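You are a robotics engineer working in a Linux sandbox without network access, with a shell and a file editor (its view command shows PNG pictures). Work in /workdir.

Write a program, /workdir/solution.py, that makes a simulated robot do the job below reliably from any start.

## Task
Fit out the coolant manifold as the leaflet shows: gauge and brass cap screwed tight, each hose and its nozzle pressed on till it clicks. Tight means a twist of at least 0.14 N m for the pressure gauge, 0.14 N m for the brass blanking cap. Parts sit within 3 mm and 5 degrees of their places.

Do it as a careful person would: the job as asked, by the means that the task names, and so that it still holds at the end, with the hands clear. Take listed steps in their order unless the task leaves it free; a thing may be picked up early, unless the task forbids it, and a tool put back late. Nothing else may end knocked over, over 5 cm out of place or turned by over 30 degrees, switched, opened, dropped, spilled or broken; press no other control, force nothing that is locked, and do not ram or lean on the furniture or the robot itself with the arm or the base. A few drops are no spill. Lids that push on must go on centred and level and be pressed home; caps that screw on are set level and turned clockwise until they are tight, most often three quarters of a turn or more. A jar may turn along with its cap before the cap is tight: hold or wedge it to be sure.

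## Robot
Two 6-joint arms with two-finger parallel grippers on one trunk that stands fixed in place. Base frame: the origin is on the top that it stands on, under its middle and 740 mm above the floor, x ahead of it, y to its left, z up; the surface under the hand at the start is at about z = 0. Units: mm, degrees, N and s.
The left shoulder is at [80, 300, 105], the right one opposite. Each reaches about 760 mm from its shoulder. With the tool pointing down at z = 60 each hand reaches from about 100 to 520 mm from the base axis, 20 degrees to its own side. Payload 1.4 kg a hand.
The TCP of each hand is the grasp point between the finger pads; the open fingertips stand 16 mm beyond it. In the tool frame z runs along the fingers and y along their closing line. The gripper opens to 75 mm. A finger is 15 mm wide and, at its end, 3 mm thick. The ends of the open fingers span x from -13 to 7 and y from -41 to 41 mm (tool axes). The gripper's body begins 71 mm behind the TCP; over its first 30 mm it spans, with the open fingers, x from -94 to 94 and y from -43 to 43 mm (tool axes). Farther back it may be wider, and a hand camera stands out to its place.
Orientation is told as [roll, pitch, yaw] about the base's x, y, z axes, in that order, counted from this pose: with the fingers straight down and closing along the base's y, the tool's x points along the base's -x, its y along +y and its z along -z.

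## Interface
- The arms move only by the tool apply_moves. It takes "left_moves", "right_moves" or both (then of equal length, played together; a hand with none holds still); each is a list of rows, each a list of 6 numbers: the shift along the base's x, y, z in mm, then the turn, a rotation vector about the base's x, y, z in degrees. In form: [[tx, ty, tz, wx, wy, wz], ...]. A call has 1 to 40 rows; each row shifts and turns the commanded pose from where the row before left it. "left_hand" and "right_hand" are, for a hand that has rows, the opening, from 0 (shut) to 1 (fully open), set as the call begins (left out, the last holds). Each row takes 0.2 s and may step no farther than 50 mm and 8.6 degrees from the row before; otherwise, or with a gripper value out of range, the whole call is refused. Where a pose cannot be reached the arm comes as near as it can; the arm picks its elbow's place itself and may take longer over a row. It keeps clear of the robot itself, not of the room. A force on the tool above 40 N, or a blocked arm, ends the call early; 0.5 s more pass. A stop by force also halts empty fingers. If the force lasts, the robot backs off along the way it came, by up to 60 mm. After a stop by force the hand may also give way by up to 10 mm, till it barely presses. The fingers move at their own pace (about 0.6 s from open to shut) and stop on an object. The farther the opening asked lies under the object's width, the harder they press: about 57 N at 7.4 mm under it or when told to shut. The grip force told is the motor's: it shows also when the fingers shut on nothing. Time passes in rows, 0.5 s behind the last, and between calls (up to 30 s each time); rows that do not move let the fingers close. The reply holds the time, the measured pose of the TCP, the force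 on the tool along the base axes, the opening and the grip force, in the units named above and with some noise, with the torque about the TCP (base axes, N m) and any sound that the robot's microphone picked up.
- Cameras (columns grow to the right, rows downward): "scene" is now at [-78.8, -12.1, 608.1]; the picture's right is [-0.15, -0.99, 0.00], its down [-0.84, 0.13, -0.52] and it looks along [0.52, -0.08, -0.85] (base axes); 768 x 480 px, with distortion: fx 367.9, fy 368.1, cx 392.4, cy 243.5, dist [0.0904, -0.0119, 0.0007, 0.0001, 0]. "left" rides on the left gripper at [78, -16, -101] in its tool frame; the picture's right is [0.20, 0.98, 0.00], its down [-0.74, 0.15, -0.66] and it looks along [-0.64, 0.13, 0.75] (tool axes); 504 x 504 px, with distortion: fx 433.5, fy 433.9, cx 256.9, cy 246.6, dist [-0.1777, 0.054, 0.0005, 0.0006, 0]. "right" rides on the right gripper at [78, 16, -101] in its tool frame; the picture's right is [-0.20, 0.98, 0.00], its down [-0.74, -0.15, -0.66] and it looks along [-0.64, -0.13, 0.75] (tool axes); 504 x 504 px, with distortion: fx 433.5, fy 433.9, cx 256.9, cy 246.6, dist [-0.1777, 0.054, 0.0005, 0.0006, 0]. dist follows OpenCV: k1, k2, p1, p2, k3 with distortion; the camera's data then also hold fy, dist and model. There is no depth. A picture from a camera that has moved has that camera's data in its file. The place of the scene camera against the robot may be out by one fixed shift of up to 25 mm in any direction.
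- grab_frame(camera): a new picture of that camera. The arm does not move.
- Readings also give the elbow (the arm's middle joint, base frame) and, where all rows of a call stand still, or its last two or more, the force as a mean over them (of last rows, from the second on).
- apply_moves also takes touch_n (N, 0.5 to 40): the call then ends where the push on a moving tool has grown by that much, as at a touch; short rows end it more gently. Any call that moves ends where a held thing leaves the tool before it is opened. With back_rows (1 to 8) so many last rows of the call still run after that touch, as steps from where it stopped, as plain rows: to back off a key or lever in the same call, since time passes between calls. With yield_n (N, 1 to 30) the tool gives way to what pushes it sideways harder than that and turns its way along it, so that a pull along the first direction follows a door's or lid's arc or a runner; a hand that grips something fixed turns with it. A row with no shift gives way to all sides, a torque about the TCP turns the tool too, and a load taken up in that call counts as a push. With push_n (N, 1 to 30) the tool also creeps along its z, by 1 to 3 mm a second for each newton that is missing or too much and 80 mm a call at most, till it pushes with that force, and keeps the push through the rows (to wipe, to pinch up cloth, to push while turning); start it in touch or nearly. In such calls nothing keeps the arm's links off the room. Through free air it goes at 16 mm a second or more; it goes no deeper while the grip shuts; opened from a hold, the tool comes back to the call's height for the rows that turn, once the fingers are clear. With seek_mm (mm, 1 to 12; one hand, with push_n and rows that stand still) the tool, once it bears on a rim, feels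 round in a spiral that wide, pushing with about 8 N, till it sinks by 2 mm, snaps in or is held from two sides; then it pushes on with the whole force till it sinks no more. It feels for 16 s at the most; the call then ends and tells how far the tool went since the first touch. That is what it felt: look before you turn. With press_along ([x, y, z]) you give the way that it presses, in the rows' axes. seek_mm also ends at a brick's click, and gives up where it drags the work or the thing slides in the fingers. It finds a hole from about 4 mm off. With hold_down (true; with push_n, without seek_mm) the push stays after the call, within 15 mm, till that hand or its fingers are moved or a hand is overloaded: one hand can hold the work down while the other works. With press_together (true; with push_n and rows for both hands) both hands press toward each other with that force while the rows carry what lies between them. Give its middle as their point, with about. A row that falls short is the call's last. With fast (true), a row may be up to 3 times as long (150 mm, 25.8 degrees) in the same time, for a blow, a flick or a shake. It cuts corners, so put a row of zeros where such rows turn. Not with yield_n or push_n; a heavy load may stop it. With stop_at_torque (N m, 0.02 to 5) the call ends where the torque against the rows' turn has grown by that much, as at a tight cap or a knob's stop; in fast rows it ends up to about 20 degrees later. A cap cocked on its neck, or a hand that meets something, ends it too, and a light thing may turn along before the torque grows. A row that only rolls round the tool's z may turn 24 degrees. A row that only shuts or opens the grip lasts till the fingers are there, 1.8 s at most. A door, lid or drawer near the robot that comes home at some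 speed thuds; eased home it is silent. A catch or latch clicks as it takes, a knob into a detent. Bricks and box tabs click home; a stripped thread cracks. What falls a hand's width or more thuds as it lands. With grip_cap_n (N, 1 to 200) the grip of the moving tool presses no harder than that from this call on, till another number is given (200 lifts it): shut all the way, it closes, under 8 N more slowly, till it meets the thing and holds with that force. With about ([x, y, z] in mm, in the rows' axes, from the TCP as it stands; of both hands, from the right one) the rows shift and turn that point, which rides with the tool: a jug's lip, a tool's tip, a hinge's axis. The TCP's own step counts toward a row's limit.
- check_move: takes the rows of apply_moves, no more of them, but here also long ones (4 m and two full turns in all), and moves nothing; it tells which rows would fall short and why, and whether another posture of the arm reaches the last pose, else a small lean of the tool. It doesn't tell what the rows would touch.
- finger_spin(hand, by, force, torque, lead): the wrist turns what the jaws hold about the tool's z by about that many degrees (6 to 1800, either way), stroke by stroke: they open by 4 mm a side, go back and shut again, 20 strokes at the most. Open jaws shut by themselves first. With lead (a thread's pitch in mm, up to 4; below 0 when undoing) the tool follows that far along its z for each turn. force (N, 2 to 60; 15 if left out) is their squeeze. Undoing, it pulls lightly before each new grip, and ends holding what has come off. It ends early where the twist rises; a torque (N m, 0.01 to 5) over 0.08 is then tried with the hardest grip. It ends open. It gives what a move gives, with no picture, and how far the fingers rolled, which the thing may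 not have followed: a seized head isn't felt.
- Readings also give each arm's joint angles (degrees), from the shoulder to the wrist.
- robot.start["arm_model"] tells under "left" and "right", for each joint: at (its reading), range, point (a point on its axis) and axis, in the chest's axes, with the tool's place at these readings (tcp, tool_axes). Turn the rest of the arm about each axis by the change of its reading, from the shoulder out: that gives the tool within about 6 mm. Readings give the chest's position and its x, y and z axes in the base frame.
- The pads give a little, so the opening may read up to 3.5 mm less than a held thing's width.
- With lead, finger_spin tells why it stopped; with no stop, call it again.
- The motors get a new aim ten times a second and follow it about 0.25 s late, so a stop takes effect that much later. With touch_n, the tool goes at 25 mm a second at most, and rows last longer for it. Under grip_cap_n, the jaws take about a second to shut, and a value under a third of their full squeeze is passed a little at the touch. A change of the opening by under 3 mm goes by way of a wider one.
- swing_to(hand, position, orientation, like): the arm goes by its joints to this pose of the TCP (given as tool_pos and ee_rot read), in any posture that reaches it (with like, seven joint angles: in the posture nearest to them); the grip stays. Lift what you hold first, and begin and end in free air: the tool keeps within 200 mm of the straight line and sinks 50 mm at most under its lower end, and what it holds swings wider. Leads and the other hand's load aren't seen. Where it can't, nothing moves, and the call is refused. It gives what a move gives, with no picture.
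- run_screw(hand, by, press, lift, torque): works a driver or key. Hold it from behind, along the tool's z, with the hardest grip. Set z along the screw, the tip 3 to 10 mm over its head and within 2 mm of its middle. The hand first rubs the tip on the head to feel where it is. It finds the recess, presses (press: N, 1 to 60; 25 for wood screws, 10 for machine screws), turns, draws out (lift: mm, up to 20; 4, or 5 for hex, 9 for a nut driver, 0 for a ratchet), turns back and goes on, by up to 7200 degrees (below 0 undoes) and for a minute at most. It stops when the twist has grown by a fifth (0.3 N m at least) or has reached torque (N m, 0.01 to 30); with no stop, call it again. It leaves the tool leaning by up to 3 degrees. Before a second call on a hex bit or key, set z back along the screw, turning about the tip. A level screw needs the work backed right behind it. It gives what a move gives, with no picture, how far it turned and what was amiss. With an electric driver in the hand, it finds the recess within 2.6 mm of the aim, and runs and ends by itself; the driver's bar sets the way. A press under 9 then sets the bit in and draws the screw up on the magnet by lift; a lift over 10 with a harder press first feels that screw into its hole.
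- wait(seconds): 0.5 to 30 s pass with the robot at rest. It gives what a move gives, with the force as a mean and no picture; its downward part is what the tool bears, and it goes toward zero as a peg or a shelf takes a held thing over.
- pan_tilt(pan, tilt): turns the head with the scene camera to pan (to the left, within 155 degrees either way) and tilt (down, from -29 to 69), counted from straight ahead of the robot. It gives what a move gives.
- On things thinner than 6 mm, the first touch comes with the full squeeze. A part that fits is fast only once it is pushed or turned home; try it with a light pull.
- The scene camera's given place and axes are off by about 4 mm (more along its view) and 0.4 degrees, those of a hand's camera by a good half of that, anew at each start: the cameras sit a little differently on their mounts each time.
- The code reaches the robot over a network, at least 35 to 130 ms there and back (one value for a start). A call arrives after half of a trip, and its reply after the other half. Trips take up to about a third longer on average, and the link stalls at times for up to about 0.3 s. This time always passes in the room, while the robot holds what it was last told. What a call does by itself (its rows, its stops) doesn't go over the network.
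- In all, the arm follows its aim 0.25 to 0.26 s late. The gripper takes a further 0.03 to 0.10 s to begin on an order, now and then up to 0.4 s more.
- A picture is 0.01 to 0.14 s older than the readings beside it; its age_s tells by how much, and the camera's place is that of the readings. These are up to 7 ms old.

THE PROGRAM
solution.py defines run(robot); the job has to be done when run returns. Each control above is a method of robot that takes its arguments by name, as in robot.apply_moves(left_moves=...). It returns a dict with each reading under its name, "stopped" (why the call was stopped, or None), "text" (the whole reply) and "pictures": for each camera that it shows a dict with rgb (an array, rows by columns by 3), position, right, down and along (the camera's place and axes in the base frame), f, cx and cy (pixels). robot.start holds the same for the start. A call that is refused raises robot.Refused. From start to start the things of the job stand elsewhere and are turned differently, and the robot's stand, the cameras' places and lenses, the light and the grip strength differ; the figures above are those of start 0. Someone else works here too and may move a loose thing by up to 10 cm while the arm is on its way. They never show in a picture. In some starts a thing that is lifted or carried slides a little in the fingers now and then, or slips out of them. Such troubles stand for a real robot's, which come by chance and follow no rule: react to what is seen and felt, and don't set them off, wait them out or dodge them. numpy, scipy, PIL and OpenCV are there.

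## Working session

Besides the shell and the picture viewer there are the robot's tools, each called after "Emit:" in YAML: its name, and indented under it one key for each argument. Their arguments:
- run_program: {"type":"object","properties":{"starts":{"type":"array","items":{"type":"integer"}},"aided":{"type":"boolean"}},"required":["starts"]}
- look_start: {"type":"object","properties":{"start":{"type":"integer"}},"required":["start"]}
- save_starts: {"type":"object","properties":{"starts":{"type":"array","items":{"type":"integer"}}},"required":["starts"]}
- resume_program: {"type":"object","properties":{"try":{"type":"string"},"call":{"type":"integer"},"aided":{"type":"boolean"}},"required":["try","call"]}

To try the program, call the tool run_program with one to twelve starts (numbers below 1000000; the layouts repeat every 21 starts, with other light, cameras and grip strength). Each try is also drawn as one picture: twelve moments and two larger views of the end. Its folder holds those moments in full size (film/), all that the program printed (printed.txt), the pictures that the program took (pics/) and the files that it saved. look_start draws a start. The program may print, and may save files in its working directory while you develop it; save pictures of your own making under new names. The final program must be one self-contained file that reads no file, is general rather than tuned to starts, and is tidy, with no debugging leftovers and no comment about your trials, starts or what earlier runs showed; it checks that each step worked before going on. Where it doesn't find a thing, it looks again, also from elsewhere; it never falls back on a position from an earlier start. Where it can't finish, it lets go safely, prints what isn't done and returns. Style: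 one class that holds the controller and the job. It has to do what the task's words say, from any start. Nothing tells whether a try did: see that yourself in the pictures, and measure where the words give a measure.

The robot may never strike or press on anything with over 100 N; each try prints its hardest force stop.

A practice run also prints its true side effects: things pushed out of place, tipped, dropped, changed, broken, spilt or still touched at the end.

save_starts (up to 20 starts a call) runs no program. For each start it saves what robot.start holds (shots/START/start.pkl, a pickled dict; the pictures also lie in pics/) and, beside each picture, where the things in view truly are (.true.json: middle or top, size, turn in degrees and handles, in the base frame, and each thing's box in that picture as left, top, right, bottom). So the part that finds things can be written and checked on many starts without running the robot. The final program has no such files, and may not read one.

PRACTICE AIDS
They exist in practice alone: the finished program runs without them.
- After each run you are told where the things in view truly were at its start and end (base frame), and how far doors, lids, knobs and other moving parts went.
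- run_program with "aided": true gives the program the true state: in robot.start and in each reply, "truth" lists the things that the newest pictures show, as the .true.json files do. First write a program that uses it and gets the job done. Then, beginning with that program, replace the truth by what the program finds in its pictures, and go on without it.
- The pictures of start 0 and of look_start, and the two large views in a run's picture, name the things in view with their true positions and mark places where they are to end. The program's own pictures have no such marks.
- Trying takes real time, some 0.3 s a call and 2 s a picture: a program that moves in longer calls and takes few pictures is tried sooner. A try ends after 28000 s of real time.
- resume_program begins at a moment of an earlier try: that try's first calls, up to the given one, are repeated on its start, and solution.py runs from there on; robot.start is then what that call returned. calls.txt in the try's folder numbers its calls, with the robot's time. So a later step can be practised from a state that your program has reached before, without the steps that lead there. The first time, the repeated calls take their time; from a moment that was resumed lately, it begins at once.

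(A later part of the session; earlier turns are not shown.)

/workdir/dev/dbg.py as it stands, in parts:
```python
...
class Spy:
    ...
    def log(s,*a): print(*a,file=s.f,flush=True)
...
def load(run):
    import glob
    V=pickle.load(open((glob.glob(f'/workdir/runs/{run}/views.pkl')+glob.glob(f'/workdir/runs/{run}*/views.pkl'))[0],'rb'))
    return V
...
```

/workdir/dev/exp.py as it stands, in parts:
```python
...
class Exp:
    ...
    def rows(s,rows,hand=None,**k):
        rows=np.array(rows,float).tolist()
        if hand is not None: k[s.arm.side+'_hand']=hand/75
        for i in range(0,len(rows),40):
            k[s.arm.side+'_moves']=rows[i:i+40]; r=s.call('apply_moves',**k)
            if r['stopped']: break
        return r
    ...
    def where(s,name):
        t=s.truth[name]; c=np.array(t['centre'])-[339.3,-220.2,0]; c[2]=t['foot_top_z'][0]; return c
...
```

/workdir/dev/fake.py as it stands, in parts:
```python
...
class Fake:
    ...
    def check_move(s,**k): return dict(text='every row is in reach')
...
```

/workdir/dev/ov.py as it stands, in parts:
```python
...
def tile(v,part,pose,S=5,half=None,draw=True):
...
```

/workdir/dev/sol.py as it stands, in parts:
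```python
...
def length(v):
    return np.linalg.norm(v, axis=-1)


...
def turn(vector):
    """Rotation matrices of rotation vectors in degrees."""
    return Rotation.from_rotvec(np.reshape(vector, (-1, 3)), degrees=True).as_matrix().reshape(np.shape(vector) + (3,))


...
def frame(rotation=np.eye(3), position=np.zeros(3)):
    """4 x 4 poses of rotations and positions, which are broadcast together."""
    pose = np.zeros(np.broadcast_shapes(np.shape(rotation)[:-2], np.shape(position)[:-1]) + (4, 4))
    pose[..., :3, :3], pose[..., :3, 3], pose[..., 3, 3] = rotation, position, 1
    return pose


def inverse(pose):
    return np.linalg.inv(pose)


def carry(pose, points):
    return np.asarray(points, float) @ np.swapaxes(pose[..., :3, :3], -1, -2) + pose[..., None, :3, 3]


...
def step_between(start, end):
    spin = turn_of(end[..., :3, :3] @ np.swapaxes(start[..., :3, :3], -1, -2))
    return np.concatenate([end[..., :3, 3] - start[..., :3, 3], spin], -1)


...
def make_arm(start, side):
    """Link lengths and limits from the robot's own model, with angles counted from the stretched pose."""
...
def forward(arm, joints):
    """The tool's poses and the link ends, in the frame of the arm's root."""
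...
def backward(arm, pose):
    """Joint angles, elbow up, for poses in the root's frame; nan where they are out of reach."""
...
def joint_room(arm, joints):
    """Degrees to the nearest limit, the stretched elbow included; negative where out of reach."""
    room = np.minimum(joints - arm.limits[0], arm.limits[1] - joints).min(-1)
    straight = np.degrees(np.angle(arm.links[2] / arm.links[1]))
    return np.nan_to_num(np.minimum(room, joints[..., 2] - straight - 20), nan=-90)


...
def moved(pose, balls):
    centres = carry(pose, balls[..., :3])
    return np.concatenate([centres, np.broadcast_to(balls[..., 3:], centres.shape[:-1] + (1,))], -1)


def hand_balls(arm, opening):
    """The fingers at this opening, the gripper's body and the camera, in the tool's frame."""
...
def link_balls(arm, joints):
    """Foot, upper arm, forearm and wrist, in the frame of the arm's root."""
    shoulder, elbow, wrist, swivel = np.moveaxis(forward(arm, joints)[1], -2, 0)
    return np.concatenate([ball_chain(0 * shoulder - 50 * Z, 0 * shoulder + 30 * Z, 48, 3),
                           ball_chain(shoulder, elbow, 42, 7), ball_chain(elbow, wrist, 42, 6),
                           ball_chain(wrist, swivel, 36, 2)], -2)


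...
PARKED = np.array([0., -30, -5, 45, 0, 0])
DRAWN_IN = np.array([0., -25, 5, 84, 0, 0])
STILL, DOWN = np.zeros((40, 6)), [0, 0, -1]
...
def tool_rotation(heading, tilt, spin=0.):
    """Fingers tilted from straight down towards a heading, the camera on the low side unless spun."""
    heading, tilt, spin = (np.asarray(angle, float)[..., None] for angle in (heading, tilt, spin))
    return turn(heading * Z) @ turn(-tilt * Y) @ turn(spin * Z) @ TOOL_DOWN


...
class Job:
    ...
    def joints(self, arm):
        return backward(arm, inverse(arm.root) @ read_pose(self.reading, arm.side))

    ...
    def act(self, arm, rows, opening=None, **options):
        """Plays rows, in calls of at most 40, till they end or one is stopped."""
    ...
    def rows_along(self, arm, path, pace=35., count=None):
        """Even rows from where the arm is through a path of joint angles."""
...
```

View /workdir/tmp/m.png

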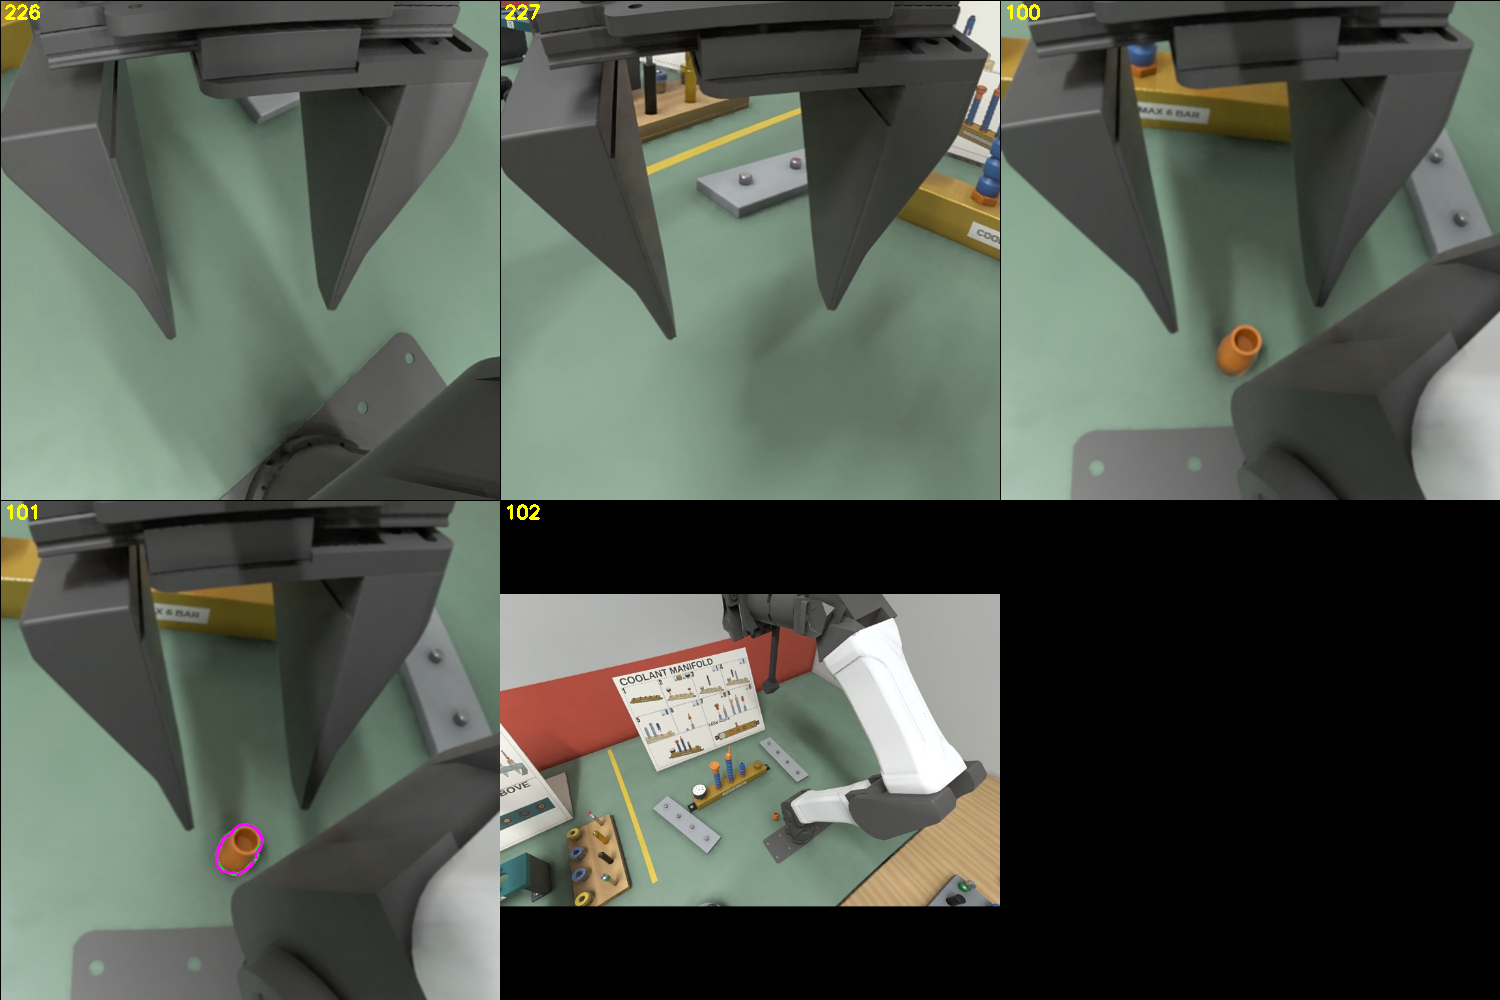

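```bash
cd /workdir; grep -h " check " runs/025_start*/log.txt | cut -d' ' -f3- | sed 's/[0-9.]\+/N/g' | cut -c1-200 | sort | uniq -c | sort -rn | head -20; grep -h "out of reach" runs/025_start4/calls.txt | head -3; ls runs/025_start2 | head -50; grep -n "PLAN\|SETBACK\|LOCATE" runs/025_start2/log.txt | sed -n 12,40p | cut -c1-150
```

```text
     66 right hand would fall short: row N, N, N, N (row N: the arm would meet the robot's body; short by N mm and N degrees; no clear posture reaches the last pose from here; it does with the tool t
     60 right hand would fall short: row N, N, N (row N: the arm would meet the robot's body; short by N mm and N degrees; no clear posture reaches the last pose from here; it does with the tool turne
     50 right hand would fall short: row N, N, N, N, N (row N: the arm would meet the robot's body; short by N mm and N degrees; no clear posture reaches the last pose from here; it does with the to
     44 right hand would fall short: row N, N (row N: the arm would meet the robot's body; short by N mm and N degrees; no clear posture reaches the last pose from here; it does with the tool turned b
     43 right hand would fall short: row N, N (row N: the arm would meet the robot's body; short by N mm and N degrees; no clear posture reaches the last pose from here; it does with the tool turned by
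     38 right hand would fall short: row N, N, N, N, N, N, N (row N: the arm would meet the robot's body; short by N mm and N degrees; no clear posture reaches the last pose from here; it does wit
     36 right hand would fall short: row N, N, N, N, N, N (row N: the arm would meet the robot's body; short by N mm and N degrees; no clear posture reaches the last pose from here; it does with th
     35 right hand would fall short: row N, N, N, N, N, N, N, N (row N: the arm would meet the robot's body; short by N mm and N degrees; no clear posture reaches the last pose from here; it does
     34 right hand would fall short: row N, N, N (row N: the arm would meet the robot's body; short by N mm and N degrees; no clear posture reaches the last pose from here; it does with the tool turn
     27 right hand would fall short: row N (row N: the arm would meet the robot's body; short by N mm and N degrees; no clear posture reaches the last pose from here; it does with the tool turned by [-N
     27 right hand would fall short: row N (row N: the arm would meet the robot's body; short by N mm and N degrees; no clear posture reaches the last pose from here; it does with the tool turned by [-
     24 right hand would fall short: row N, N, N, N, N, N, N, N, N (row N: the arm would meet the robot's body; short by N mm and N degrees; no clear posture reaches the last pose from here; it 
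     22 right hand would fall short: row N, N, N, N (row N: the arm would meet the robot's body; short by N mm and N degrees; no clear posture reaches the last pose from here; it does with the tool 
     19 right hand would fall short: row N (row N: the arm would meet the robot's body; short by N mm and N degrees; no clear posture reaches the last pose from here)
     17 right hand would fall short: row N, N, N, N, N, N, N, N, N, N (row N: the arm would meet the robot's body; short by N mm and N degrees; no clear posture reaches the last pose from here;
      9 right hand would fall short: row N, N, N, N, N, N, N, N, N, N, N (row N: the arm would meet the robot's body; short by N mm and N degrees; no clear posture reaches the last pose from h
      4 right hand would fall short: row N, N, N, N, N, N, N, N, N, N, N, N (row N: the arm would meet the robot's body; short by N mm and N degrees; no clear posture reaches the last pose fr
      3 right hand would fall short: row N, N, N, N, N (row N: the arm would meet the robot's body; short by N mm and N degrees; no clear posture reaches the last pose from here; it does with the t
      2 right hand would fall short: row N, N, N, N, N, N, N, N, N, N, N, N, N, N, N (row N: the arm would meet the robot's body; short by N mm and N degrees; no clear posture reaches the 
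      2 right hand would fall short: row N, N (row N: the arm would meet the robot's body; short by N mm and N degrees; no clear posture reaches the last pose from here)
calls.txt
film
film.png
log.txt
pics
printed.txt
solution.py
st1000.pkl
st1002.pkl
st1017.pkl
st1029.pkl
st1077.pkl
st1079.pkl
st1119.pkl
st1121.pkl
st1140.pkl
st1142.pkl
st1196.pkl
st121.pkl
st21.pkl
st220.pkl
st257.pkl
st294.pkl
st351.pkl
st389.pkl
st391.pkl
st416.pkl
st430.pkl
st442.pkl
st475.pkl
st530.pkl
st532.pkl
st588.pkl
st590.pkl
st645.pkl
st647.pkl
st705.pkl
st713.pkl
st719.pkl
st721.pkl
st727.pkl
st729.pkl
st743.pkl
st747.pkl
st749.pkl
st794.pkl
st796.pkl
st858.pkl
st860.pkl
st922.pkl
441:SETBACK Setback('no hand can get at it')
445:==== LOCATE needle nozzle
455:PLAN NEED(-212,-96|1.5) right 3 lean -13.0 tcp [ 0.8 -1.3 22.4] spot [-122.4   41.1    0. ] 0.5s
474:SETBACK Setback('no free way')
476:==== LOCATE needle nozzle
487:PLAN NEED(-212,-96|1.5) right 1 lean -36.0 tcp [ 0.1 -5.8 20.1] spot None 0.3s
495:SETBACK Setback('no free way')
497:==== LOCATE needle nozzle
506:PLAN NEED(-213,-95|1.8) right 1 lean -34.0 tcp [ 0.1 -5.5 20.3] spot None 0.3s
514:SETBACK Setback('no free way')
516:==== LOCATE shower nozzle
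525:PLAN SHOW(-113,-46|1.9) right 36 lean 29.0 tcp [-0.4 -5.7 33.5] spot None 0.5s
561:==== LOCATE wide nozzle
571:PLAN WIDE(-216,-144|1.7) right 21 lean -3.0 tcp [-0.   1.1 18.9] spot None 0.4s
621:SETBACK Setback('no free way')
625:==== LOCATE wide nozzle
639:PLAN WIDE(-216,-145|1.7) right 25 lean -1.0 tcp [ 0.2  1.3 18.8] spot None 0.7s
687:SETBACK Setback('no free way')
691:==== LOCATE wide nozzle
701:PLAN WIDE(-217,-145|1.6) right 21 lean -2.0 tcp [-0.2  1.1 20.1] spot None 0.4s
751:SETBACK Setback('no free way')
755:==== LOCATE wide nozzle
771:PLAN WIDE(-217,-145|1.6) right 25 lean -7.0 tcp [-0.   0.4 19.1] spot None 0.5s
818:SETBACK Setback('no free way')
835:==== LOCATE needle nozzle
845:SETBACK Setback('no hand can get at it')
849:==== LOCATE needle nozzle
859:SETBACK Setback('no hand can get at it')
863:==== LOCATE needle nozzle
```

```bash
cd /workdir; cat dev/fake.py; python3 - <<'E'
import pickle,numpy as np,sys
sys.path.insert(0,'dev')
from sol import *
np.set_printoptions(precision=1,suppress=True,linewidth=200)
s=pickle.load(open('shots/2/start.pkl','rb'))
a=make_arm(s,'right'); print(a.root[:3,3],a.links,a.hand,a.limits,a.mount)
E
ls shots/2 shots/2/pics
```

```text
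from dbg import *
class Fake:
    """Kinematic stand-in: moves exactly, shows a stored scene picture."""
    class Refused(Exception): pass
    def __init__(s,k,scene=None):
        s.start=pickle.load(open(f'/workdir/shots/{k}/start.pkl','rb')); s.r=dict(s.start); s.r['stopped']=None; s.r['text']=''; s.scene=scene
        s.mount={a:inverse(read_pose(s.r,a))@read_camera(s.start['pictures'][a]) for a in('left','right')}
    def apply_moves(s,**k):
        s.r=dict(s.r)
        for a in('left','right'):
            T=read_pose(s.r,a)
            for row in k.get(a+'_moves',[]):
                row=np.array(row); assert length(row[:3])<=50 and (length(row[3:])<=8.6 or 0),row; T=nudged(T,row)
            s.r[a+'_tool_pos']=T[:3,3]; s.r[a+'_ee_rot']=Rotation.from_matrix(T[:3,:3]@TOOL_DOWN).as_euler('xyz',degrees=True)
            if a+'_hand' in k: s.r[a+'_opening']=k[a+'_hand']*75
        return s.r
    def check_move(s,**k): return dict(text='every row is in reach')
    def grab_frame(s,camera):
        p=dict(s.scene or s.start['pictures'][camera]) if camera=='scene' else dict(s.start['pictures'][camera])
        if camera!='scene':
            C=read_pose(s.r,camera)@s.mount[camera]; p.update(position=C[:3,3],right=C[:3,0],down=C[:3,1],along=C[:3,2])
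        return dict(pictures={camera:p})
[  60.  -300.    64.1] [ 20. +40.9j  -0.+264.j  245. +60.1j  74.  +0.j ] [ 44.    0.  166.3] [[-148.  -88.  -88.  -88.  -88. -118.]
 [ 173.  118.   85.   88.   88.  118.]] [[ -0.2  -0.7  -0.6  78.4]
 [  1.   -0.2  -0.1  15.4]
 [ -0.   -0.7   0.8 -99.9]
 [  0.    0.    0.    1. ]]
shots/2:
pics
start.pkl

shots/2/pics:
000_left.json
000_left.png
000_left.true.json
000_right.json
000_right.png
000_right.true.json
000_scene.json
000_scene.png
000_scene.true.json
```

```bash
cd /workdir; cat > solution.py <<'E'
import sys; sys.path.insert(0,'/workdir/dev')
from dbg import *
import re
def run(robot):
    j=Job(robot); arm=j.arms[1]; rng=np.random.default_rng(); out=[]
    for a in j.arms:
        j.act(a,j.rows_along(a,[DRAWN_IN+j.joints(a)*[1,0,0,0,0,0],PARKED]),opening=50)
    for opening in (35,75,10):
      j.act(arm,STILL[:3],opening); q0=j.joints(arm); n=0
      while n<(350 if opening==35 else 60):
        b=rng.uniform(-100,70); way=turn(b*Z)@X; z=rng.uniform(12,50) if rng.random()<.75 else rng.uniform(50,200)
        R=tool_rotation(rng.uniform(-180,180),rng.uniform(-45,50),rng.uniform(-20,20)*(rng.random()<.5))
        rs=np.r_[np.linspace(200,130,4),np.linspace(125,40,30)]
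        P=frame(R,np.outer(rs,way)+(z-64.1)*Z); q=backward(arm,P); ok=np.cumprod((joint_room(arm,q)>1)&(abs(np.diff(q,axis=0,prepend=q[:1])).max(1)<30)).sum()
        if ok<12: continue
        q=q[:ok]; path=np.vstack([np.linspace(q0,q[0],7),q[1:]]); poses=forward(arm,path)[0]; rows=step_between(poses[:-1],poses[1:])
        t=robot.check_move(right_moves=rows.tolist())['text']; n+=1
        out.append((opening,path[1:],t))
    pickle.dump(out,open('oracle.pkl','wb'))
E
```

```text
(no output)
```

Emit:
run_program:
  starts: [2,4,6]

```text
start 2: the program ran to its end; ended at 36 s after 475 calls; force stops 0; side effects: none; picture: runs/026_start2/film.png
truly, at the start (base frame, mm): pressure gauge middle [436.0, -100.0, 17.0], turned -51.0 degrees; brass blanking cap middle [414.0, -241.0, 8.0], turned -37.0 degrees; long coolant hose middle [289.0, -25.0, 63.0], turned -61.0 degrees; medium coolant hose middle [241.0, -51.0, 49.0], turned -61.0 degrees; short coolant hose middle [245.0, -188.0, 25.0], turned 161.0 degrees; shower nozzle middle [227.0, -267.0, 16.0], turned -132.0 degrees; yellow collet middle [419.0, 182.0, 23.0], turned -90.0 degrees; blue collet middle [363.0, 182.0, 23.0], turned -90.0 degrees; blue collet middle [307.0, 182.0, 23.0], turned -90.0 degrees; knurled collet nut middle [255.0, 289.0, 11.0], turned -90.0 degrees; nozzle peg board middle [340.0, -425.0, 9.0], turned -90.0 degrees; ball stylus middle [419.0, 128.0, 47.0], turned -90.0 degrees; spot drill middle [363.0, 128.0, 43.0], turned -90.0 degrees; knurled collet nut middle [255.0, 363.0, 11.0], turned -90.0 degrees; collet block middle [335.0, 155.0, 9.0], turned -90.0 degrees; engraving point middle [307.0, 128.0, 42.0], turned -90.0 degrees
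truly, at the end (base frame, mm): pressure gauge middle [436.0, -100.0, 17.0], turned -51.0 degrees; brass blanking cap middle [414.0, -241.0, 8.0], turned -37.0 degrees; long coolant hose middle [289.0, -25.0, 63.0], turned -61.0 degrees; medium coolant hose middle [241.0, -51.0, 49.0], turned -61.0 degrees; short coolant hose middle [245.0, -188.0, 25.0], turned 161.0 degrees; shower nozzle middle [227.0, -267.0, 16.0], turned -132.0 degrees; blue collet middle [363.0, 182.0, 23.0], turned -90.0 degrees; blue collet middle [307.0, 182.0, 23.0], turned -90.0 degrees; spot drill middle [363.0, 128.0, 43.0], turned -90.0 degrees; knurled collet nut middle [255.0, 289.0, 11.0], turned -90.0 degrees; yellow collet middle [419.0, 182.0, 23.0], turned -90.0 degrees; edge finder middle [251.0, 128.0, 45.0], turned -90.0 degrees; engraving point middle [307.0, 128.0, 42.0], turned -90.0 degrees; ball stylus middle [419.0, 128.0, 47.0], turned -90.0 degrees; knurled collet nut middle [255.0, 363.0, 11.0], turned -90.0 degrees; yellow collet middle [251.0, 182.0, 23.0], turned -90.0 degrees

start 4: the program ran to its end; ended at 53 s after 475 calls; force stops 0; side effects: none; picture: runs/026_start4/film.png
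truly, at the start (base frame, mm): pressure gauge middle [458.0, 69.0, 17.0], turned -95.0 degrees; brass blanking cap middle [412.0, -292.0, 8.0], turned -34.0 degrees; long coolant hose middle [331.0, -26.0, 63.0], turned -70.0 degrees; medium coolant hose middle [280.0, -44.0, 49.0], turned -70.0 degrees; short coolant hose middle [348.0, -165.0, 25.0], turned 158.0 degrees; needle nozzle middle [231.0, -263.0, 20.0], turned -151.0 degrees; wide nozzle middle [125.0, -270.0, 14.0], turned 105.0 degrees; yellow collet middle [369.0, 182.0, 23.0], turned -90.0 degrees; coolant manifold leaflet middle [557.0, -260.0, 133.0], turned -94.0 degrees; blue collet middle [313.0, 182.0, 23.0], turned -90.0 degrees; tool holder leaflet middle [539.0, 400.0, 133.0], turned -90.0 degrees; ball stylus middle [369.0, 128.0, 47.0], turned -90.0 degrees; spot drill middle [313.0, 128.0, 43.0], turned -90.0 degrees; blue collet middle [257.0, 182.0, 23.0], turned -90.0 degrees; nozzle peg board middle [290.0, -425.0, 9.0], turned -90.0 degrees; collet block middle [285.0, 155.0, 9.0], turned -90.0 degrees
truly, at the end (base frame, mm): pressure gauge middle [458.0, 69.0, 17.0], turned -95.0 degrees; brass blanking cap middle [412.0, -292.0, 8.0], turned -34.0 degrees; long coolant hose middle [331.0, -26.0, 63.0], turned -70.0 degrees; medium coolant hose middle [280.0, -44.0, 49.0], turned -70.0 degrees; short coolant hose middle [348.0, -165.0, 25.0], turned 158.0 degrees; needle nozzle middle [231.0, -263.0, 20.0], turned -151.0 degrees; shower nozzle middle [321.0, -503.0, 16.0], turned 79.0 degrees; wide nozzle middle [125.0, -270.0, 14.0], turned 105.0 degrees; tool holder leaflet middle [539.0, 400.0, 133.0], turned -90.0 degrees; blue collet middle [313.0, 182.0, 23.0],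 turned -90.0 degrees; yellow collet middle [369.0, 182.0, 23.0], turned -90.0 degrees; ball stylus middle [369.0, 128.0, 47.0], turned -90.0 degrees; spot drill middle [313.0, 128.0, 43.0], turned -90.0 degrees; blue collet middle [257.0, 182.0, 23.0], turned -90.0 degrees; coolant manifold leaflet middle [557.0, -260.0, 133.0], turned -94.0 degrees; engraving point middle [257.0, 128.0, 42.0], turned -90.0 degrees

start 6: the program ran to its end; ended at 40 s after 475 calls; force stops 0; side effects: none; picture: runs/026_start6/film.png
truly, at the start (base frame, mm): pressure gauge middle [445.0, -71.0, 17.0], turned -3.0 degrees; long coolant hose middle [305.0, -44.0, 63.0], turned -73.0 degrees; medium coolant hose middle [254.0, -60.0, 49.0], turned -73.0 degrees; short coolant hose middle [247.0, -154.0, 25.0], turned 8.0 degrees; shower nozzle middle [232.0, -255.0, 16.0], turned -50.0 degrees; wide nozzle middle [279.0, -343.0, 14.0], turned -128.0 degrees; yellow collet middle [419.0, 182.0, 23.0], turned -90.0 degrees; blue collet middle [363.0, 182.0, 23.0], turned -90.0 degrees; blue collet middle [307.0, 182.0, 23.0], turned -90.0 degrees; knurled collet nut middle [255.0, 289.0, 11.0], turned -90.0 degrees; nozzle peg board middle [340.0, -425.0, 9.0], turned -90.0 degrees; ball stylus middle [419.0, 128.0, 47.0], turned -90.0 degrees; spot drill middle [363.0, 128.0, 43.0], turned -90.0 degrees; knurled collet nut middle [255.0, 363.0, 11.0], turned -90.0 degrees; collet block middle [335.0, 155.0, 9.0], turned -90.0 degrees; yellow collet middle [251.0, 182.0, 23.0], turned -90.0 degrees
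truly, at the end (base frame, mm): pressure gauge middle [445.0, -71.0, 17.0], turned -3.0 degrees; brass blanking cap middle [335.0, -498.0, 8.0], turned -94.0 degrees; long coolant hose middle [305.0, -44.0, 63.0], turned -73.0 degrees; medium coolant hose middle [254.0, -60.0, 49.0], turned -73.0 degrees; short coolant hose middle [247.0, -154.0, 25.0], turned 8.0 degrees; shower nozzle middle [232.0, -255.0, 16.0], turned -50.0 degrees; wide nozzle middle [279.0, -343.0, 14.0], turned -128.0 degrees; blue collet middle [363.0, 182.0, 23.0], turned -90.0 degrees; blue collet middle [307.0, 182.0, 23.0], turned -90.0 degrees; spot drill middle [363.0, 128.0, 43.0], turned -90.0 degrees; knurled collet nut middle [255.0, 289.0, 11.0], turned -90.0 degrees; edge finder middle [251.0, 128.0, 45.0], turned -90.0 degrees; engraving point middle [307.0, 128.0, 42.0], turned -90.0 degrees; yellow collet middle [419.0, 182.0, 23.0], turned -90.0 degrees; yellow collet middle [251.0, 182.0, 23.0], turned -90.0 degrees; knurled collet nut middle [255.0, 363.0, 11.0], turned -90.0 degrees
```

```bash
cd /workdir/dev; cat > t20.py <<'E'
from dbg import *
import re,glob,collections
s=pickle.load(open('../shots/2/start.pkl','rb')); arm=make_arm(s,'right')
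D=[]; why=collections.Counter()
for f in glob.glob('../runs/026_*/oracle.pkl'):
    for op,path,t in pickle.load(open(f,'rb')):
        m=re.search(r'short: row ([\d, ]+)[^(]*\(row (\d+): ([^;]*);',t)
        why[m.group(3) if m else t[:60]]+=1
        first=int(re.search(r'row (\d+)',t).group(1)) if m else None
        D.append((op,path,first,m.group(3) if m else None,t))
print(why); print([d[4] for d in D if d[2]][:3])
pickle.dump(D,open('../tmp/oracle.pkl','wb'))
for op,path,first,w,t in D[:60]:
    q=path[first-2 if first else -1]; P=forward(arm,q)[0]
    print(op,first,len(path),q.round(),'r %.0f z %.0f'%(length(P[:2,3]),P[2,3]+64),w)
E
python3 t20.py
```

```text
Counter({"the arm would meet the robot's body": 1380, 'every row is in reach': 30})
["right hand would fall short: row 9, 10, 11, 12, 13, 14, 15, 16, 17, 18, 19, 20, 21, 22, 23, 24, 25, 26, 27, 28, 29, 30, 31, 32, 33, 34, 35, 36, 37, 38, 39 (row 9: the arm would meet the robot's body; short by 3.0 mm and 0.0 degrees; no clear posture reaches the last pose from here)", "right hand would fall short: row 24, 25, 26, 27, 28, 29, 30, 31, 32, 33, 34, 35, 36, 37, 38, 39 (row 24: the arm would meet the robot's body; short by 5.0 mm and 0.0 degrees; no clear posture reaches the last pose from here)", "right hand would fall short: row 9, 10, 11, 12, 13, 14, 15, 16, 17, 18, 19, 20, 21, 22, 23, 24, 25, 26, 27, 28, 29, 30, 31, 32, 33, 34, 35, 36, 37, 38, 39 (row 9: the arm would meet the robot's body; short by 6.0 mm and 0.0 degrees; no clear posture reaches the last pose from here)"]
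35 9 39 [ 72. -26.  51.  56.   6. -37.] r 153 z 48 the arm would meet the robot's body
35 None 25 [ 27. -52.  38.  87. -19.  47.] r 81 z 143 None
35 24 39 [-72.  -4.  46.  82.  15.  22.] r 87 z 82 the arm would meet the robot's body
35 9 39 [-95. -26.  51.  64.  12. -88.] r 153 z 46 the arm would meet the robot's body
35 11 39 [-89.  -2.  41.  69.  -3.  -8.] r 125 z 46 the arm would meet the robot's body
35 10 39 [-59. -41.  65.  51.  16. -45.] r 130 z 17 the arm would meet the robot's body
35 28 39 [ 43.  16.  46.  71.  -6. -24.] r 75 z 25 the arm would meet the robot's body
35 9 39 [-77. -27.  60.  46.  11. -47.] r 153 z 12 the arm would meet the robot's body
35 9 39 [  -8.  -34.   61.   61.  -12. -101.] r 153 z 38 the arm would meet the robot's body
35 8 39 [-87. -19.  55.  56.  -5. 107.] r 177 z 18 the arm would meet the robot's body
35 12 39 [-92. -15.  48.  64.   1.  12.] r 122 z 45 the arm would meet the robot's body
35 10 28 [  42.  -23.   58.   65.   21. -110.] r 130 z 15 the arm would meet the robot's body
35 12 38 [  47.  -34.   59.   68.   12. -110.] r 122 z 28 the arm would meet the robot's body
35 9 39 [ 75.   4.  54.  63. -31. -57.] r 153 z 35 the arm would meet the robot's body
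35 None 26 [-39. -62.  34.  86.  19. -21.] r 78 z 175 None
35 22 39 [ 21. -33.  59.  61.  -1.  22.] r 93 z 30 the arm would meet the robot's body
35 17 39 [33. -3. 46. 69. 10. 23.] r 107 z 44 the arm would meet the robot's body
35 16 39 [-83.   9.  50.  70.  23.  26.] r 110 z 40 the arm would meet the robot's body
35 6 19 [-29. -50.  59.  29.  13. -13.] r 230 z 110 the arm would meet the robot's body
35 18 39 [ 24. -12.  54.  65.   8.  43.] r 105 z 29 the arm would meet the robot's body
35 12 39 [-84.  -9.  53.  68.  22.  42.] r 122 z 50 the arm would meet the robot's body
35 13 39 [-56.  22.  36.  74. -12. -11.] r 119 z 29 the arm would meet the robot's body
35 10 39 [ 3. -4. 47. 59.  1.  4.] r 130 z 19 the arm would meet the robot's body
35 9 39 [  -4.  -25.   57.   61.    7. -114.] r 153 z 20 the arm would meet the robot's body
35 14 39 [-68. -16.  57.  57.   5.  38.] r 116 z 14 the arm would meet the robot's body
35 6 29 [ -4. -39.  56.  29.   6.  -8.] r 240 z 90 the arm would meet the robot's body
35 6 19 [-76. -43.  62.  25.  26. -27.] r 237 z 83 the arm would meet the robot's body
35 None 19 [  2. -44.  46.  87. -27.  96.] r 99 z 103 None
35 17 39 [-13.   4.  42.  71. -10.  -5.] r 107 z 44 the arm would meet the robot's body
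35 17 31 [-38. -38.  53.  78. -16.  99.] r 108 z 63 the arm would meet the robot's body
35 20 39 [-47.  13.  42.  68.   2.  -7.] r 99 z 20 the arm would meet the robot's body
35 9 23 [-50. -57.  73.  44. -38.  36.] r 153 z 30 the arm would meet the robot's body
35 35 39 [-14.  15.  53.  65.   9.  10.] r 55 z 13 the arm would meet the robot's body
35 9 39 [ 68.   5.  41.  60.  -7. -22.] r 153 z 18 the arm would meet the robot's body
35 9 30 [ 75. -17.  52.  63. -28. 100.] r 153 z 25 the arm would meet the robot's body
35 26 39 [20. -5. 52. 66.  4. 10.] r 81 z 27 the arm would meet the robot's body
35 16 39 [-67.   9.  42.  66.  -3.  -5.] r 110 z 19 the arm would meet the robot's body
35 10 39 [-35.   2.  43.  62.   0.   1.] r 130 z 21 the arm would meet the robot's body
35 15 39 [-74.  16.  38.  72.   4.   9.] r 113 z 26 the arm would meet the robot's body
35 9 39 [-89. -24.  55.  53.  -8.  61.] r 153 z 23 the arm would meet the robot's body
35 6 36 [-83. -29.  48.  37.  11. -21.] r 243 z 89 the arm would meet the robot's body
35 6 22 [ 36. -43.  57.  30. -19.  21.] r 235 z 100 the arm would meet the robot's body
35 13 23 [ -54.  -37.   63.   67.   34. -103.] r 119 z 25 the arm would meet the robot's body
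35 9 39 [-69. -26.  54.  61. -10.  94.] r 153 z 33 the arm would meet the robot's body
35 13 39 [-62. -20.  60.  61.  16.  55.] r 119 z 25 the arm would meet the robot's body
35 12 39 [-83.  -2.  54.  65.  25.  35.] r 122 z 37 the arm would meet the robot's body
35 7 19 [ 67. -50.  57.  41. -18.  19.] r 200 z 102 the arm would meet the robot's body
35 7 39 [-87. -12.  48.  44.   3. -17.] r 200 z 23 the arm would meet the robot's body
35 17 39 [-25. -19.  54.  70.  15.  43.] r 108 z 53 the arm would meet the robot's body
35 10 39 [ 91.   6.  48.  66. -22. -33.] r 130 z 33 the arm would meet the robot's body
35 16 39 [-64. -35.  46.  71.  -2.   8.] r 110 z 91 the arm would meet the robot's body
35 25 39 [-57.  21.  42.  70.   2. -15.] r 84 z 12 the arm would meet the robot's body
35 9 39 [ 43. -30.  64.  55.   9. 102.] r 154 z 14 the arm would meet the robot's body
35 9 24 [-55. -40.  64.  54. -38.  78.] r 153 z 33 the arm would meet the robot's body
35 None 22 [ 65. -50.  35.  86. -19.  44.] r 90 z 158 None
35 9 39 [  5. -37.  64.  59. -19. -87.] r 153 z 41 the arm would meet the robot's body
35 8 39 [  -6.  -35.   66.   53.  -18. -111.] r 177 z 32 the arm would meet the robot's body
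35 7 26 [ 59. -35.  52.  45. -23.  19.] r 200 z 82 the arm would meet the robot's body
35 12 39 [28.  5. 51. 62. 19. 34.] r 122 z 18 the arm would meet the robot's body
35 28 33 [ 22. -41.  41.  83.  -2.   9.] r 75 z 119 the arm would meet the robot's body
```

```bash
cd /workdir/dev; cat > t21.py <<'E'
from dbg import *
s=pickle.load(open('../shots/2/start.pkl','rb')); arm=make_arm(s,'right')
D=pickle.load(open('../tmp/oracle.pkl','rb'))
OK=[];BAD=[];op=[]
for o,path,first,w,t in D:
    if first and first>=11 and o==35: OK.append(path[first-2]); BAD.append(path[first-1])
OK=np.array(OK);BAD=np.array(BAD); q=(OK+BAD)/2; print(len(q))
P,ends=forward(arm,q); H=hand_balls(arm,35); hb=moved(P,H); L=link_balls(arm,q)
d=length(hb[:,:,None,:3]-L[:,None,:10,:3])-hb[:,:,None,3]-L[:,None,:10,3]
nf=len(H)-24-3-5-1
cls={'finger':slice(0,nf),'plate':slice(nf,nf+24),'motor':slice(nf+24,nf+27),'bracket':slice(nf+27,nf+32),'cam':slice(nf+32,None)}
G={(k,n):d[:,v][:,:,l].min((1,2)) for k,v in cls.items() for n,l in(('foot',slice(0,3)),('upper',slice(3,10)))}
for k,g in G.items(): print(k,np.percentile(g,[0,2,10,30,50,90]))
import matplotlib; matplotlib.use('Agg'); import matplotlib.pyplot as plt
f,a=plt.subplots(2,3,figsize=(16,10)); a=a.ravel()
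cam=hb[:,-1,:3]; Rh=turn(-q[:,:1]*Z); c1=np.einsum('nij,nj->ni',Rh,cam); Ru=turn(-q[:,1:2]*Y); c2=np.einsum('nij,nj->ni',Ru,c1-[20,0,40.9])
a[0].scatter(c2[:,0],c2[:,1],c=c2[:,2],s=8); a[0].set_title('cam in upper: x,y'); a[0].axis('equal')
m=abs(c2[:,1])<25; a[1].scatter(c2[m,0],c2[m,2],s=8); a[1].set_title('cam in upper x,z'); a[1].axis('equal')
m=abs(c1[:,1])<25; a[2].scatter(c1[m,0],c1[m,2],s=8); a[2].set_title('cam in heading x,z'); a[2].axis('equal')
t=P[:,:3,3]; a[3].scatter(t[:,0],t[:,1],c=t[:,2]+64,s=8); a[3].axis('equal'); a[3].set_title('tcp xy')
t1=np.einsum('nij,nj->ni',Rh,t); lean=np.degrees(np.arcsin(np.einsum('nij,nj->ni',Rh,P[:,:3,2])[:,0])); m=t[:,2]+64<52
sc=a[4].scatter(lean[m],length(t[m,:2]),c=q[m,5],s=8,cmap='jet'); plt.colorbar(sc); a[4].set_title('r vs lean')
a[5].scatter(q[m,5],length(t[m,:2]),c=lean[m],s=8,cmap='jet'); a[5].set_title('r vs roll')
plt.tight_layout(); plt.savefig('../tmp/m.png',dpi=80)
E
python3 t21.py
```

```text
557
('finger', 'foot') [-18.5  -2.   15.8  21.4  24.4  46.5]
('finger', 'upper') [ 0.   4.7  7.6 12.6 16.7 53.9]
('plate', 'foot') [ 4.2 16.3 21.1 25.3 29.7 74.8]
('plate', 'upper') [ 1.4  5.5  8.5 11.6 15.3 61.5]
('motor', 'foot') [ 24.7  33.5  41.1  51.4  60.5 109. ]
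('motor', 'upper') [15.1 18.3 25.4 35.4 45.6 95.1]
('bracket', 'foot') [11.2 18.7 35.8 51.5 60.  81.9]
('bracket', 'upper') [-4.2 -1.1  3.5 13.2 33.2 58.2]
('cam', 'foot') [  1.8   7.4  22.2  39.2  54.  101. ]
('cam', 'upper') [-17.9 -14.5  -8.1   6.5  31.9  90.3]Traceback (most recent call last):
  File "/workdir/dev/t21.py", line 14, in <module>
    import matplotlib; matplotlib.use('Agg'); import matplotlib.pyplot as plt
    ^^^^^^^^^^^^^^^^^
ModuleNotFoundError: No module named 'matplotlib'
```

View /workdir/tmp/m.png

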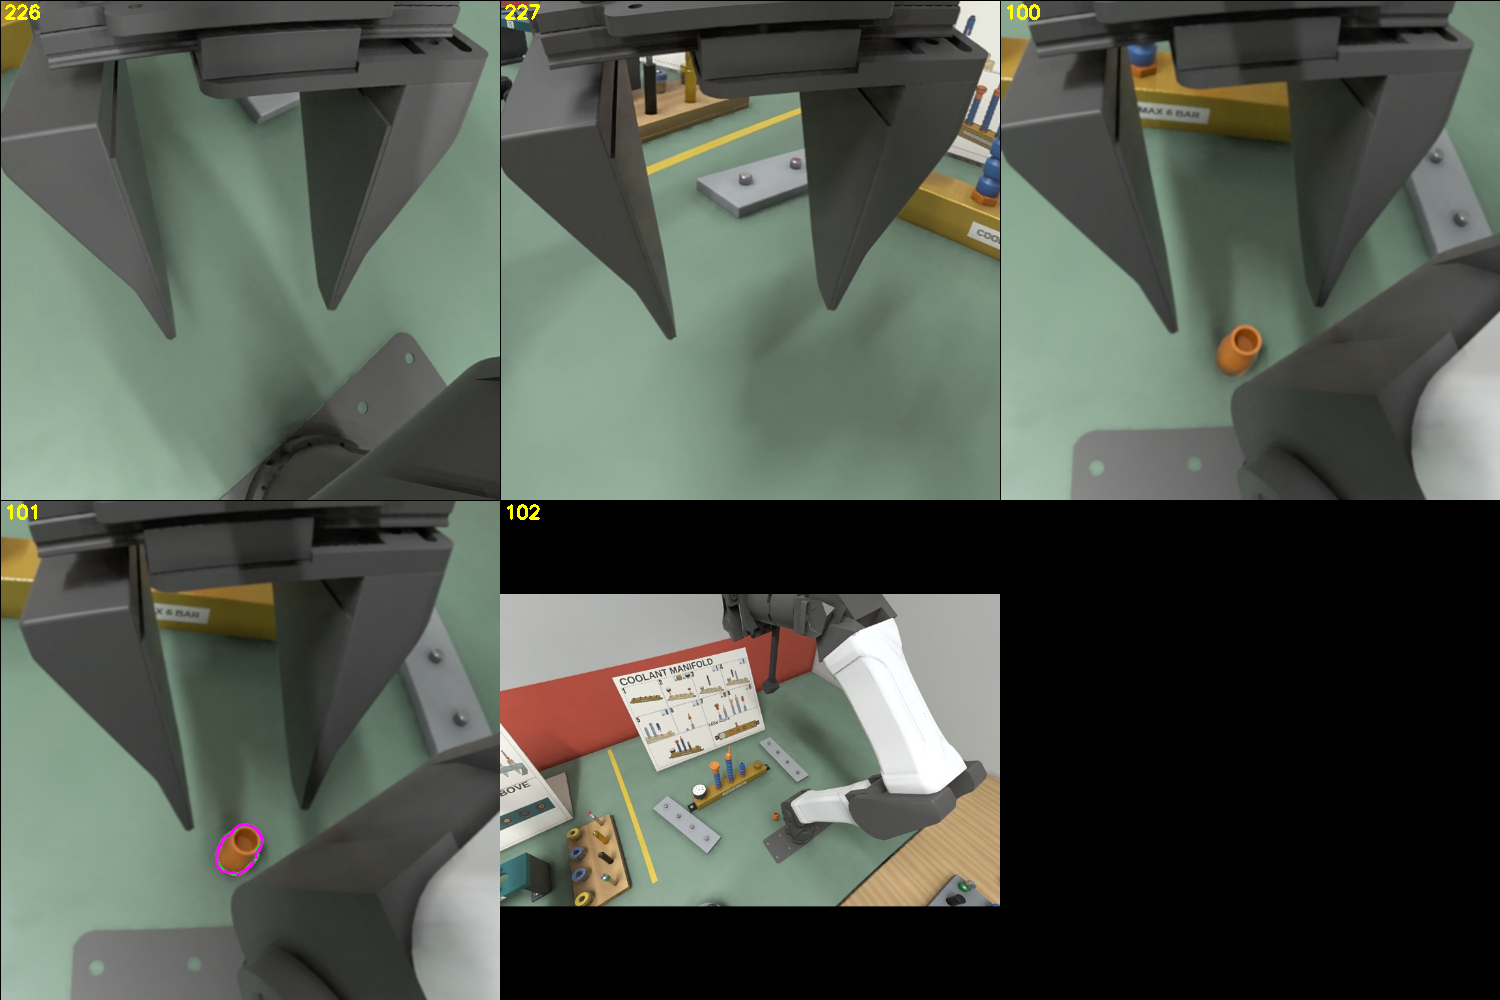

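```bash
cd /workdir/dev; cat > t21.py <<'E'
from dbg import *
from scipy.optimize import least_squares
s=pickle.load(open('../shots/2/start.pkl','rb')); arm=make_arm(s,'right')
D=pickle.load(open('../tmp/oracle.pkl','rb'))
OK=[];BAD=[];op=[]
for o,path,first,w,t in D:
    if first and first>=8:
        a,b=path[first-2],path[first-1]; sh=float(re.search(r'short by ([\d.]+) mm',t).group(1)) if (re:=__import__('re')) else 0
        step=length(forward(arm,a)[0][:3,3]-forward(arm,b)[0][:3,3])
        OK.append(a); BAD.append(b); op.append((o,step,sh))
OK=np.array(OK);BAD=np.array(BAD); op=np.array(op); print(np.percentile(op[op[:,1]<4,2],[5,25,50,75,95]),np.percentile(op[op[:,1]>4,2],[5,25,50,75,95]))
f=np.clip(op[:,2]/op[:,1],0,1)[:,None]; q=BAD+(OK-BAD)*np.where(op[:,1:2]<4,.5,f)
P,ends=forward(arm,q); t=P[:,:3,3]; Rh=turn(-q[:,:1]*Z); lean=np.degrees(np.arcsin(np.einsum('nij,nj->ni',Rh,P[:,:3,2])[:,0])); r=length(t[:,:2])
for o in (10,35,75):
  print('opening',o)
  for l0 in range(-50,30,10):
    print(l0,*['%4.0f/%3.0f(%2d)'%(r[m].min(),np.median(r[m]),m.sum()) if (m:=(op[:,0]==o)&(t[:,2]+64<35)&(lean>=l0)&(lean<l0+10)&(abs(q[:,5])>=a)&(abs(q[:,5])<a+20)).any() else ' '*12 for a in range(0,120,20)])
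pickle.dump((q,op),open('../tmp/bound.pkl','wb'))
E
python3 t21.py
```

```text
[3. 4. 4. 5. 6.] [ 4.  6. 11. 18. 25.]
opening 10
-50   74/ 88( 3)   65/ 65( 1)                                                    
-40   68/ 78( 2)   80/ 85( 2)                                                    
-30   91/109( 4)   77/ 82( 3)  148/148( 1)                                       
-20  121/121( 1)   86/ 86( 1)   94/121( 5)  147/156( 2)  100/107( 2)  118/118( 1)
-10  112/153( 5)   82/ 91( 6)   97/106( 8)  112/133( 5)  106/115( 4)  109/125( 4)
0  166/166( 1)   88/ 96( 4)  103/115( 5)  103/118( 7)  106/118( 6)  118/121( 3)
10               171/174( 2)  137/137( 1)                                       
20  177/177( 1)  149/149( 1)                                                    
opening 35
-50   53/ 85(12)   56/ 74( 5)                                                    
-40   53/ 91(23)   65/ 99(14)  112/112( 1)                                       
-30   59/109(29)   85/107(24)   91/124(10)                                       
-20   65/118(12)   88/115(28)   97/116(26)  118/155( 8)  151/151( 1)  100/109( 9)
-10   94/152(16)   83/122(14)  103/124(21)  106/130(25)  106/118(35)  112/132(22)
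0  109/165(10)   91/128(11)  103/115(15)  106/115(30)  112/136(32)  121/159(12)
10  172/172( 1)  103/130(12)  112/139(13)  121/124( 7)                          
20               151/158( 6)  124/150( 7)                                       
opening 75
-50   85/ 85( 1)   80/ 80( 1)                                                    
-40   82/ 85( 5)                                                                 
-30  100/109( 5)  106/128( 2)                                                    
-20   74/100( 4)   88/113( 4)  130/150( 3)  175/175( 1)                          
-10  143/153( 2)   94/100( 3)  115/131( 4)  124/157( 6)  133/150( 9)  137/149( 5)
0  167/167( 1)  103/127( 4)  112/112( 1)  129/140( 7)  124/140( 6)  153/153( 1)
10               130/173( 4)  121/124( 3)                                       
20               118/165( 4)                                                    
```

```bash
cd /workdir/dev; cat > t22.py <<'E'
from dbg import *
from scipy.optimize import least_squares
s=pickle.load(open('../shots/2/start.pkl','rb')); arm=make_arm(s,'right')
q,op=pickle.load(open('../tmp/bound.pkl','rb'))
P,ends=forward(arm,q); Rh=turn(q[:,:1]*Z); U=frame(Rh@turn(q[:,1:2]*Y),ends[:,0]); PU=inverse(U)@P
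def segd(p,a,b):
    t=np.clip(((p-a)@(b-a))/((b-a)@(b-a)),0,1); return length(p-a-t[...,None]*(b-a))
H0=np.array([[78,15,-100,15],[60,12,-125,15],[-5,35,-75,10],[-5,-35,-75,10],[-85,35,-75,10],[-85,-35,-75,10],[-20,0,-110,25]],float)
F0=np.array([[5,2,12,3],[5,12,-30,5],[5,15,-55,5],[-70,15,-50,8]],float)
A0=np.array([-50,20,45, 0,0,40, 0,30,0,250,35, 0,0,0],float)
def model(x,det=False):
    H=x[:H0.size].reshape(-1,4); F=x[H0.size:H0.size+F0.size].reshape(-1,4); A=x[H0.size+F0.size:]
    B=np.concatenate([np.tile(H,(len(q),1,1))]+[(F+op[:,0,None,None]/2*np.array([0,1,0,0]))*[1,sg,1,1] for sg in(1,-1)],1)
    w=carry(P,B[...,:3]); u=carry(PU,B[...,:3])
    g=np.stack([segd(w,A[0]*Z,A[1]*Z)-A[2],segd(u,np.array([A[3],-A[11]-.01,A[4]]),np.array([A[3],A[11],A[4]]))-A[5],segd(u,np.array([A[6],0,A[7]]),np.array([A[8],0,A[9]]))-A[10]],-1)-B[...,3:]
    g=g.reshape(len(q),-1)
    return (g.min(1),g.argmin(1)) if det else -np.log(np.exp(-(g-g.min(1,keepdims=True))/.7).sum(1))*.7+g.min(1)
x0=np.r_[H0.ravel(),F0.ravel(),A0]; w=np.where(op[:,1]<4,1,.4)
best=None; rng=np.random.default_rng(0)
for k in range(4):
    r=least_squares(lambda x:np.r_[w*model(x),(x-x0)/12],x0+rng.normal(0,4,len(x0))*(k>0),loss='soft_l1',f_scale=1.5,max_nfev=60)
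    g,a=model(r.x,True); print(r.cost,np.percentile(g,[1,5,25,50,75,95,99]))
    if best is None or r.cost<best.cost: best=r
x=best.x; g,a=model(x,True); print(x[:H0.size+F0.size].reshape(-1,4),x[H0.size+F0.size:]); print(np.bincount(a,minlength=45).reshape(-1,3).T)
E
time python3 t22.py
```

```text
7247.990318075395 [-9.1 -6.6 -2.3  0.3  8.7 31.4 44.6]
7481.2709193927985 [-9.7 -7.1 -2.4  0.4  8.8 32.1 44.7]
7220.334553008803 [-9.2 -6.5 -2.4  0.3  9.  31.4 44.7]
7229.402229727799 [-8.3 -6.2 -2.1  0.5  9.2 31.7 44.3]
[[  75.7   18.4 -104.5   15.2]
 [  61.2   12.5 -129.    17.7]
 [ -11.6   31.1  -87.6    7.8]
 [ -13.2  -31.9  -87.9   13.3]
 [ -73.5   36.   -85.1   14.7]
 [ -77.2  -32.6  -89.7   17.2]
 [ -20.1    2.5 -109.    27.2]
 [   2.7    1.8    1.4   -0.3]
 [   3.1    8.1  -39.7    2.4]
 [  -2.7   19.9  -76.4    7.9]
 [ -66.1   19.2  -58.3    3.4]] [-47.7  18.8  47.2  13.    9.8  45.6   0.7  24.1   7.4 253.6  43.4  -0.    3.6   1.5]
[[  2   1   0   0   5  10   0   2   0   1   0   8   0   0   1]
 [153  57  48 143  81  66  15   6  12 202   4   7  21 197  13]
 [173   5   0   0   0   0   0   0   0   0   0   0   0   0   0]]
real	0m46.327s
user	0m58.706s
sys	0m0.275s
```

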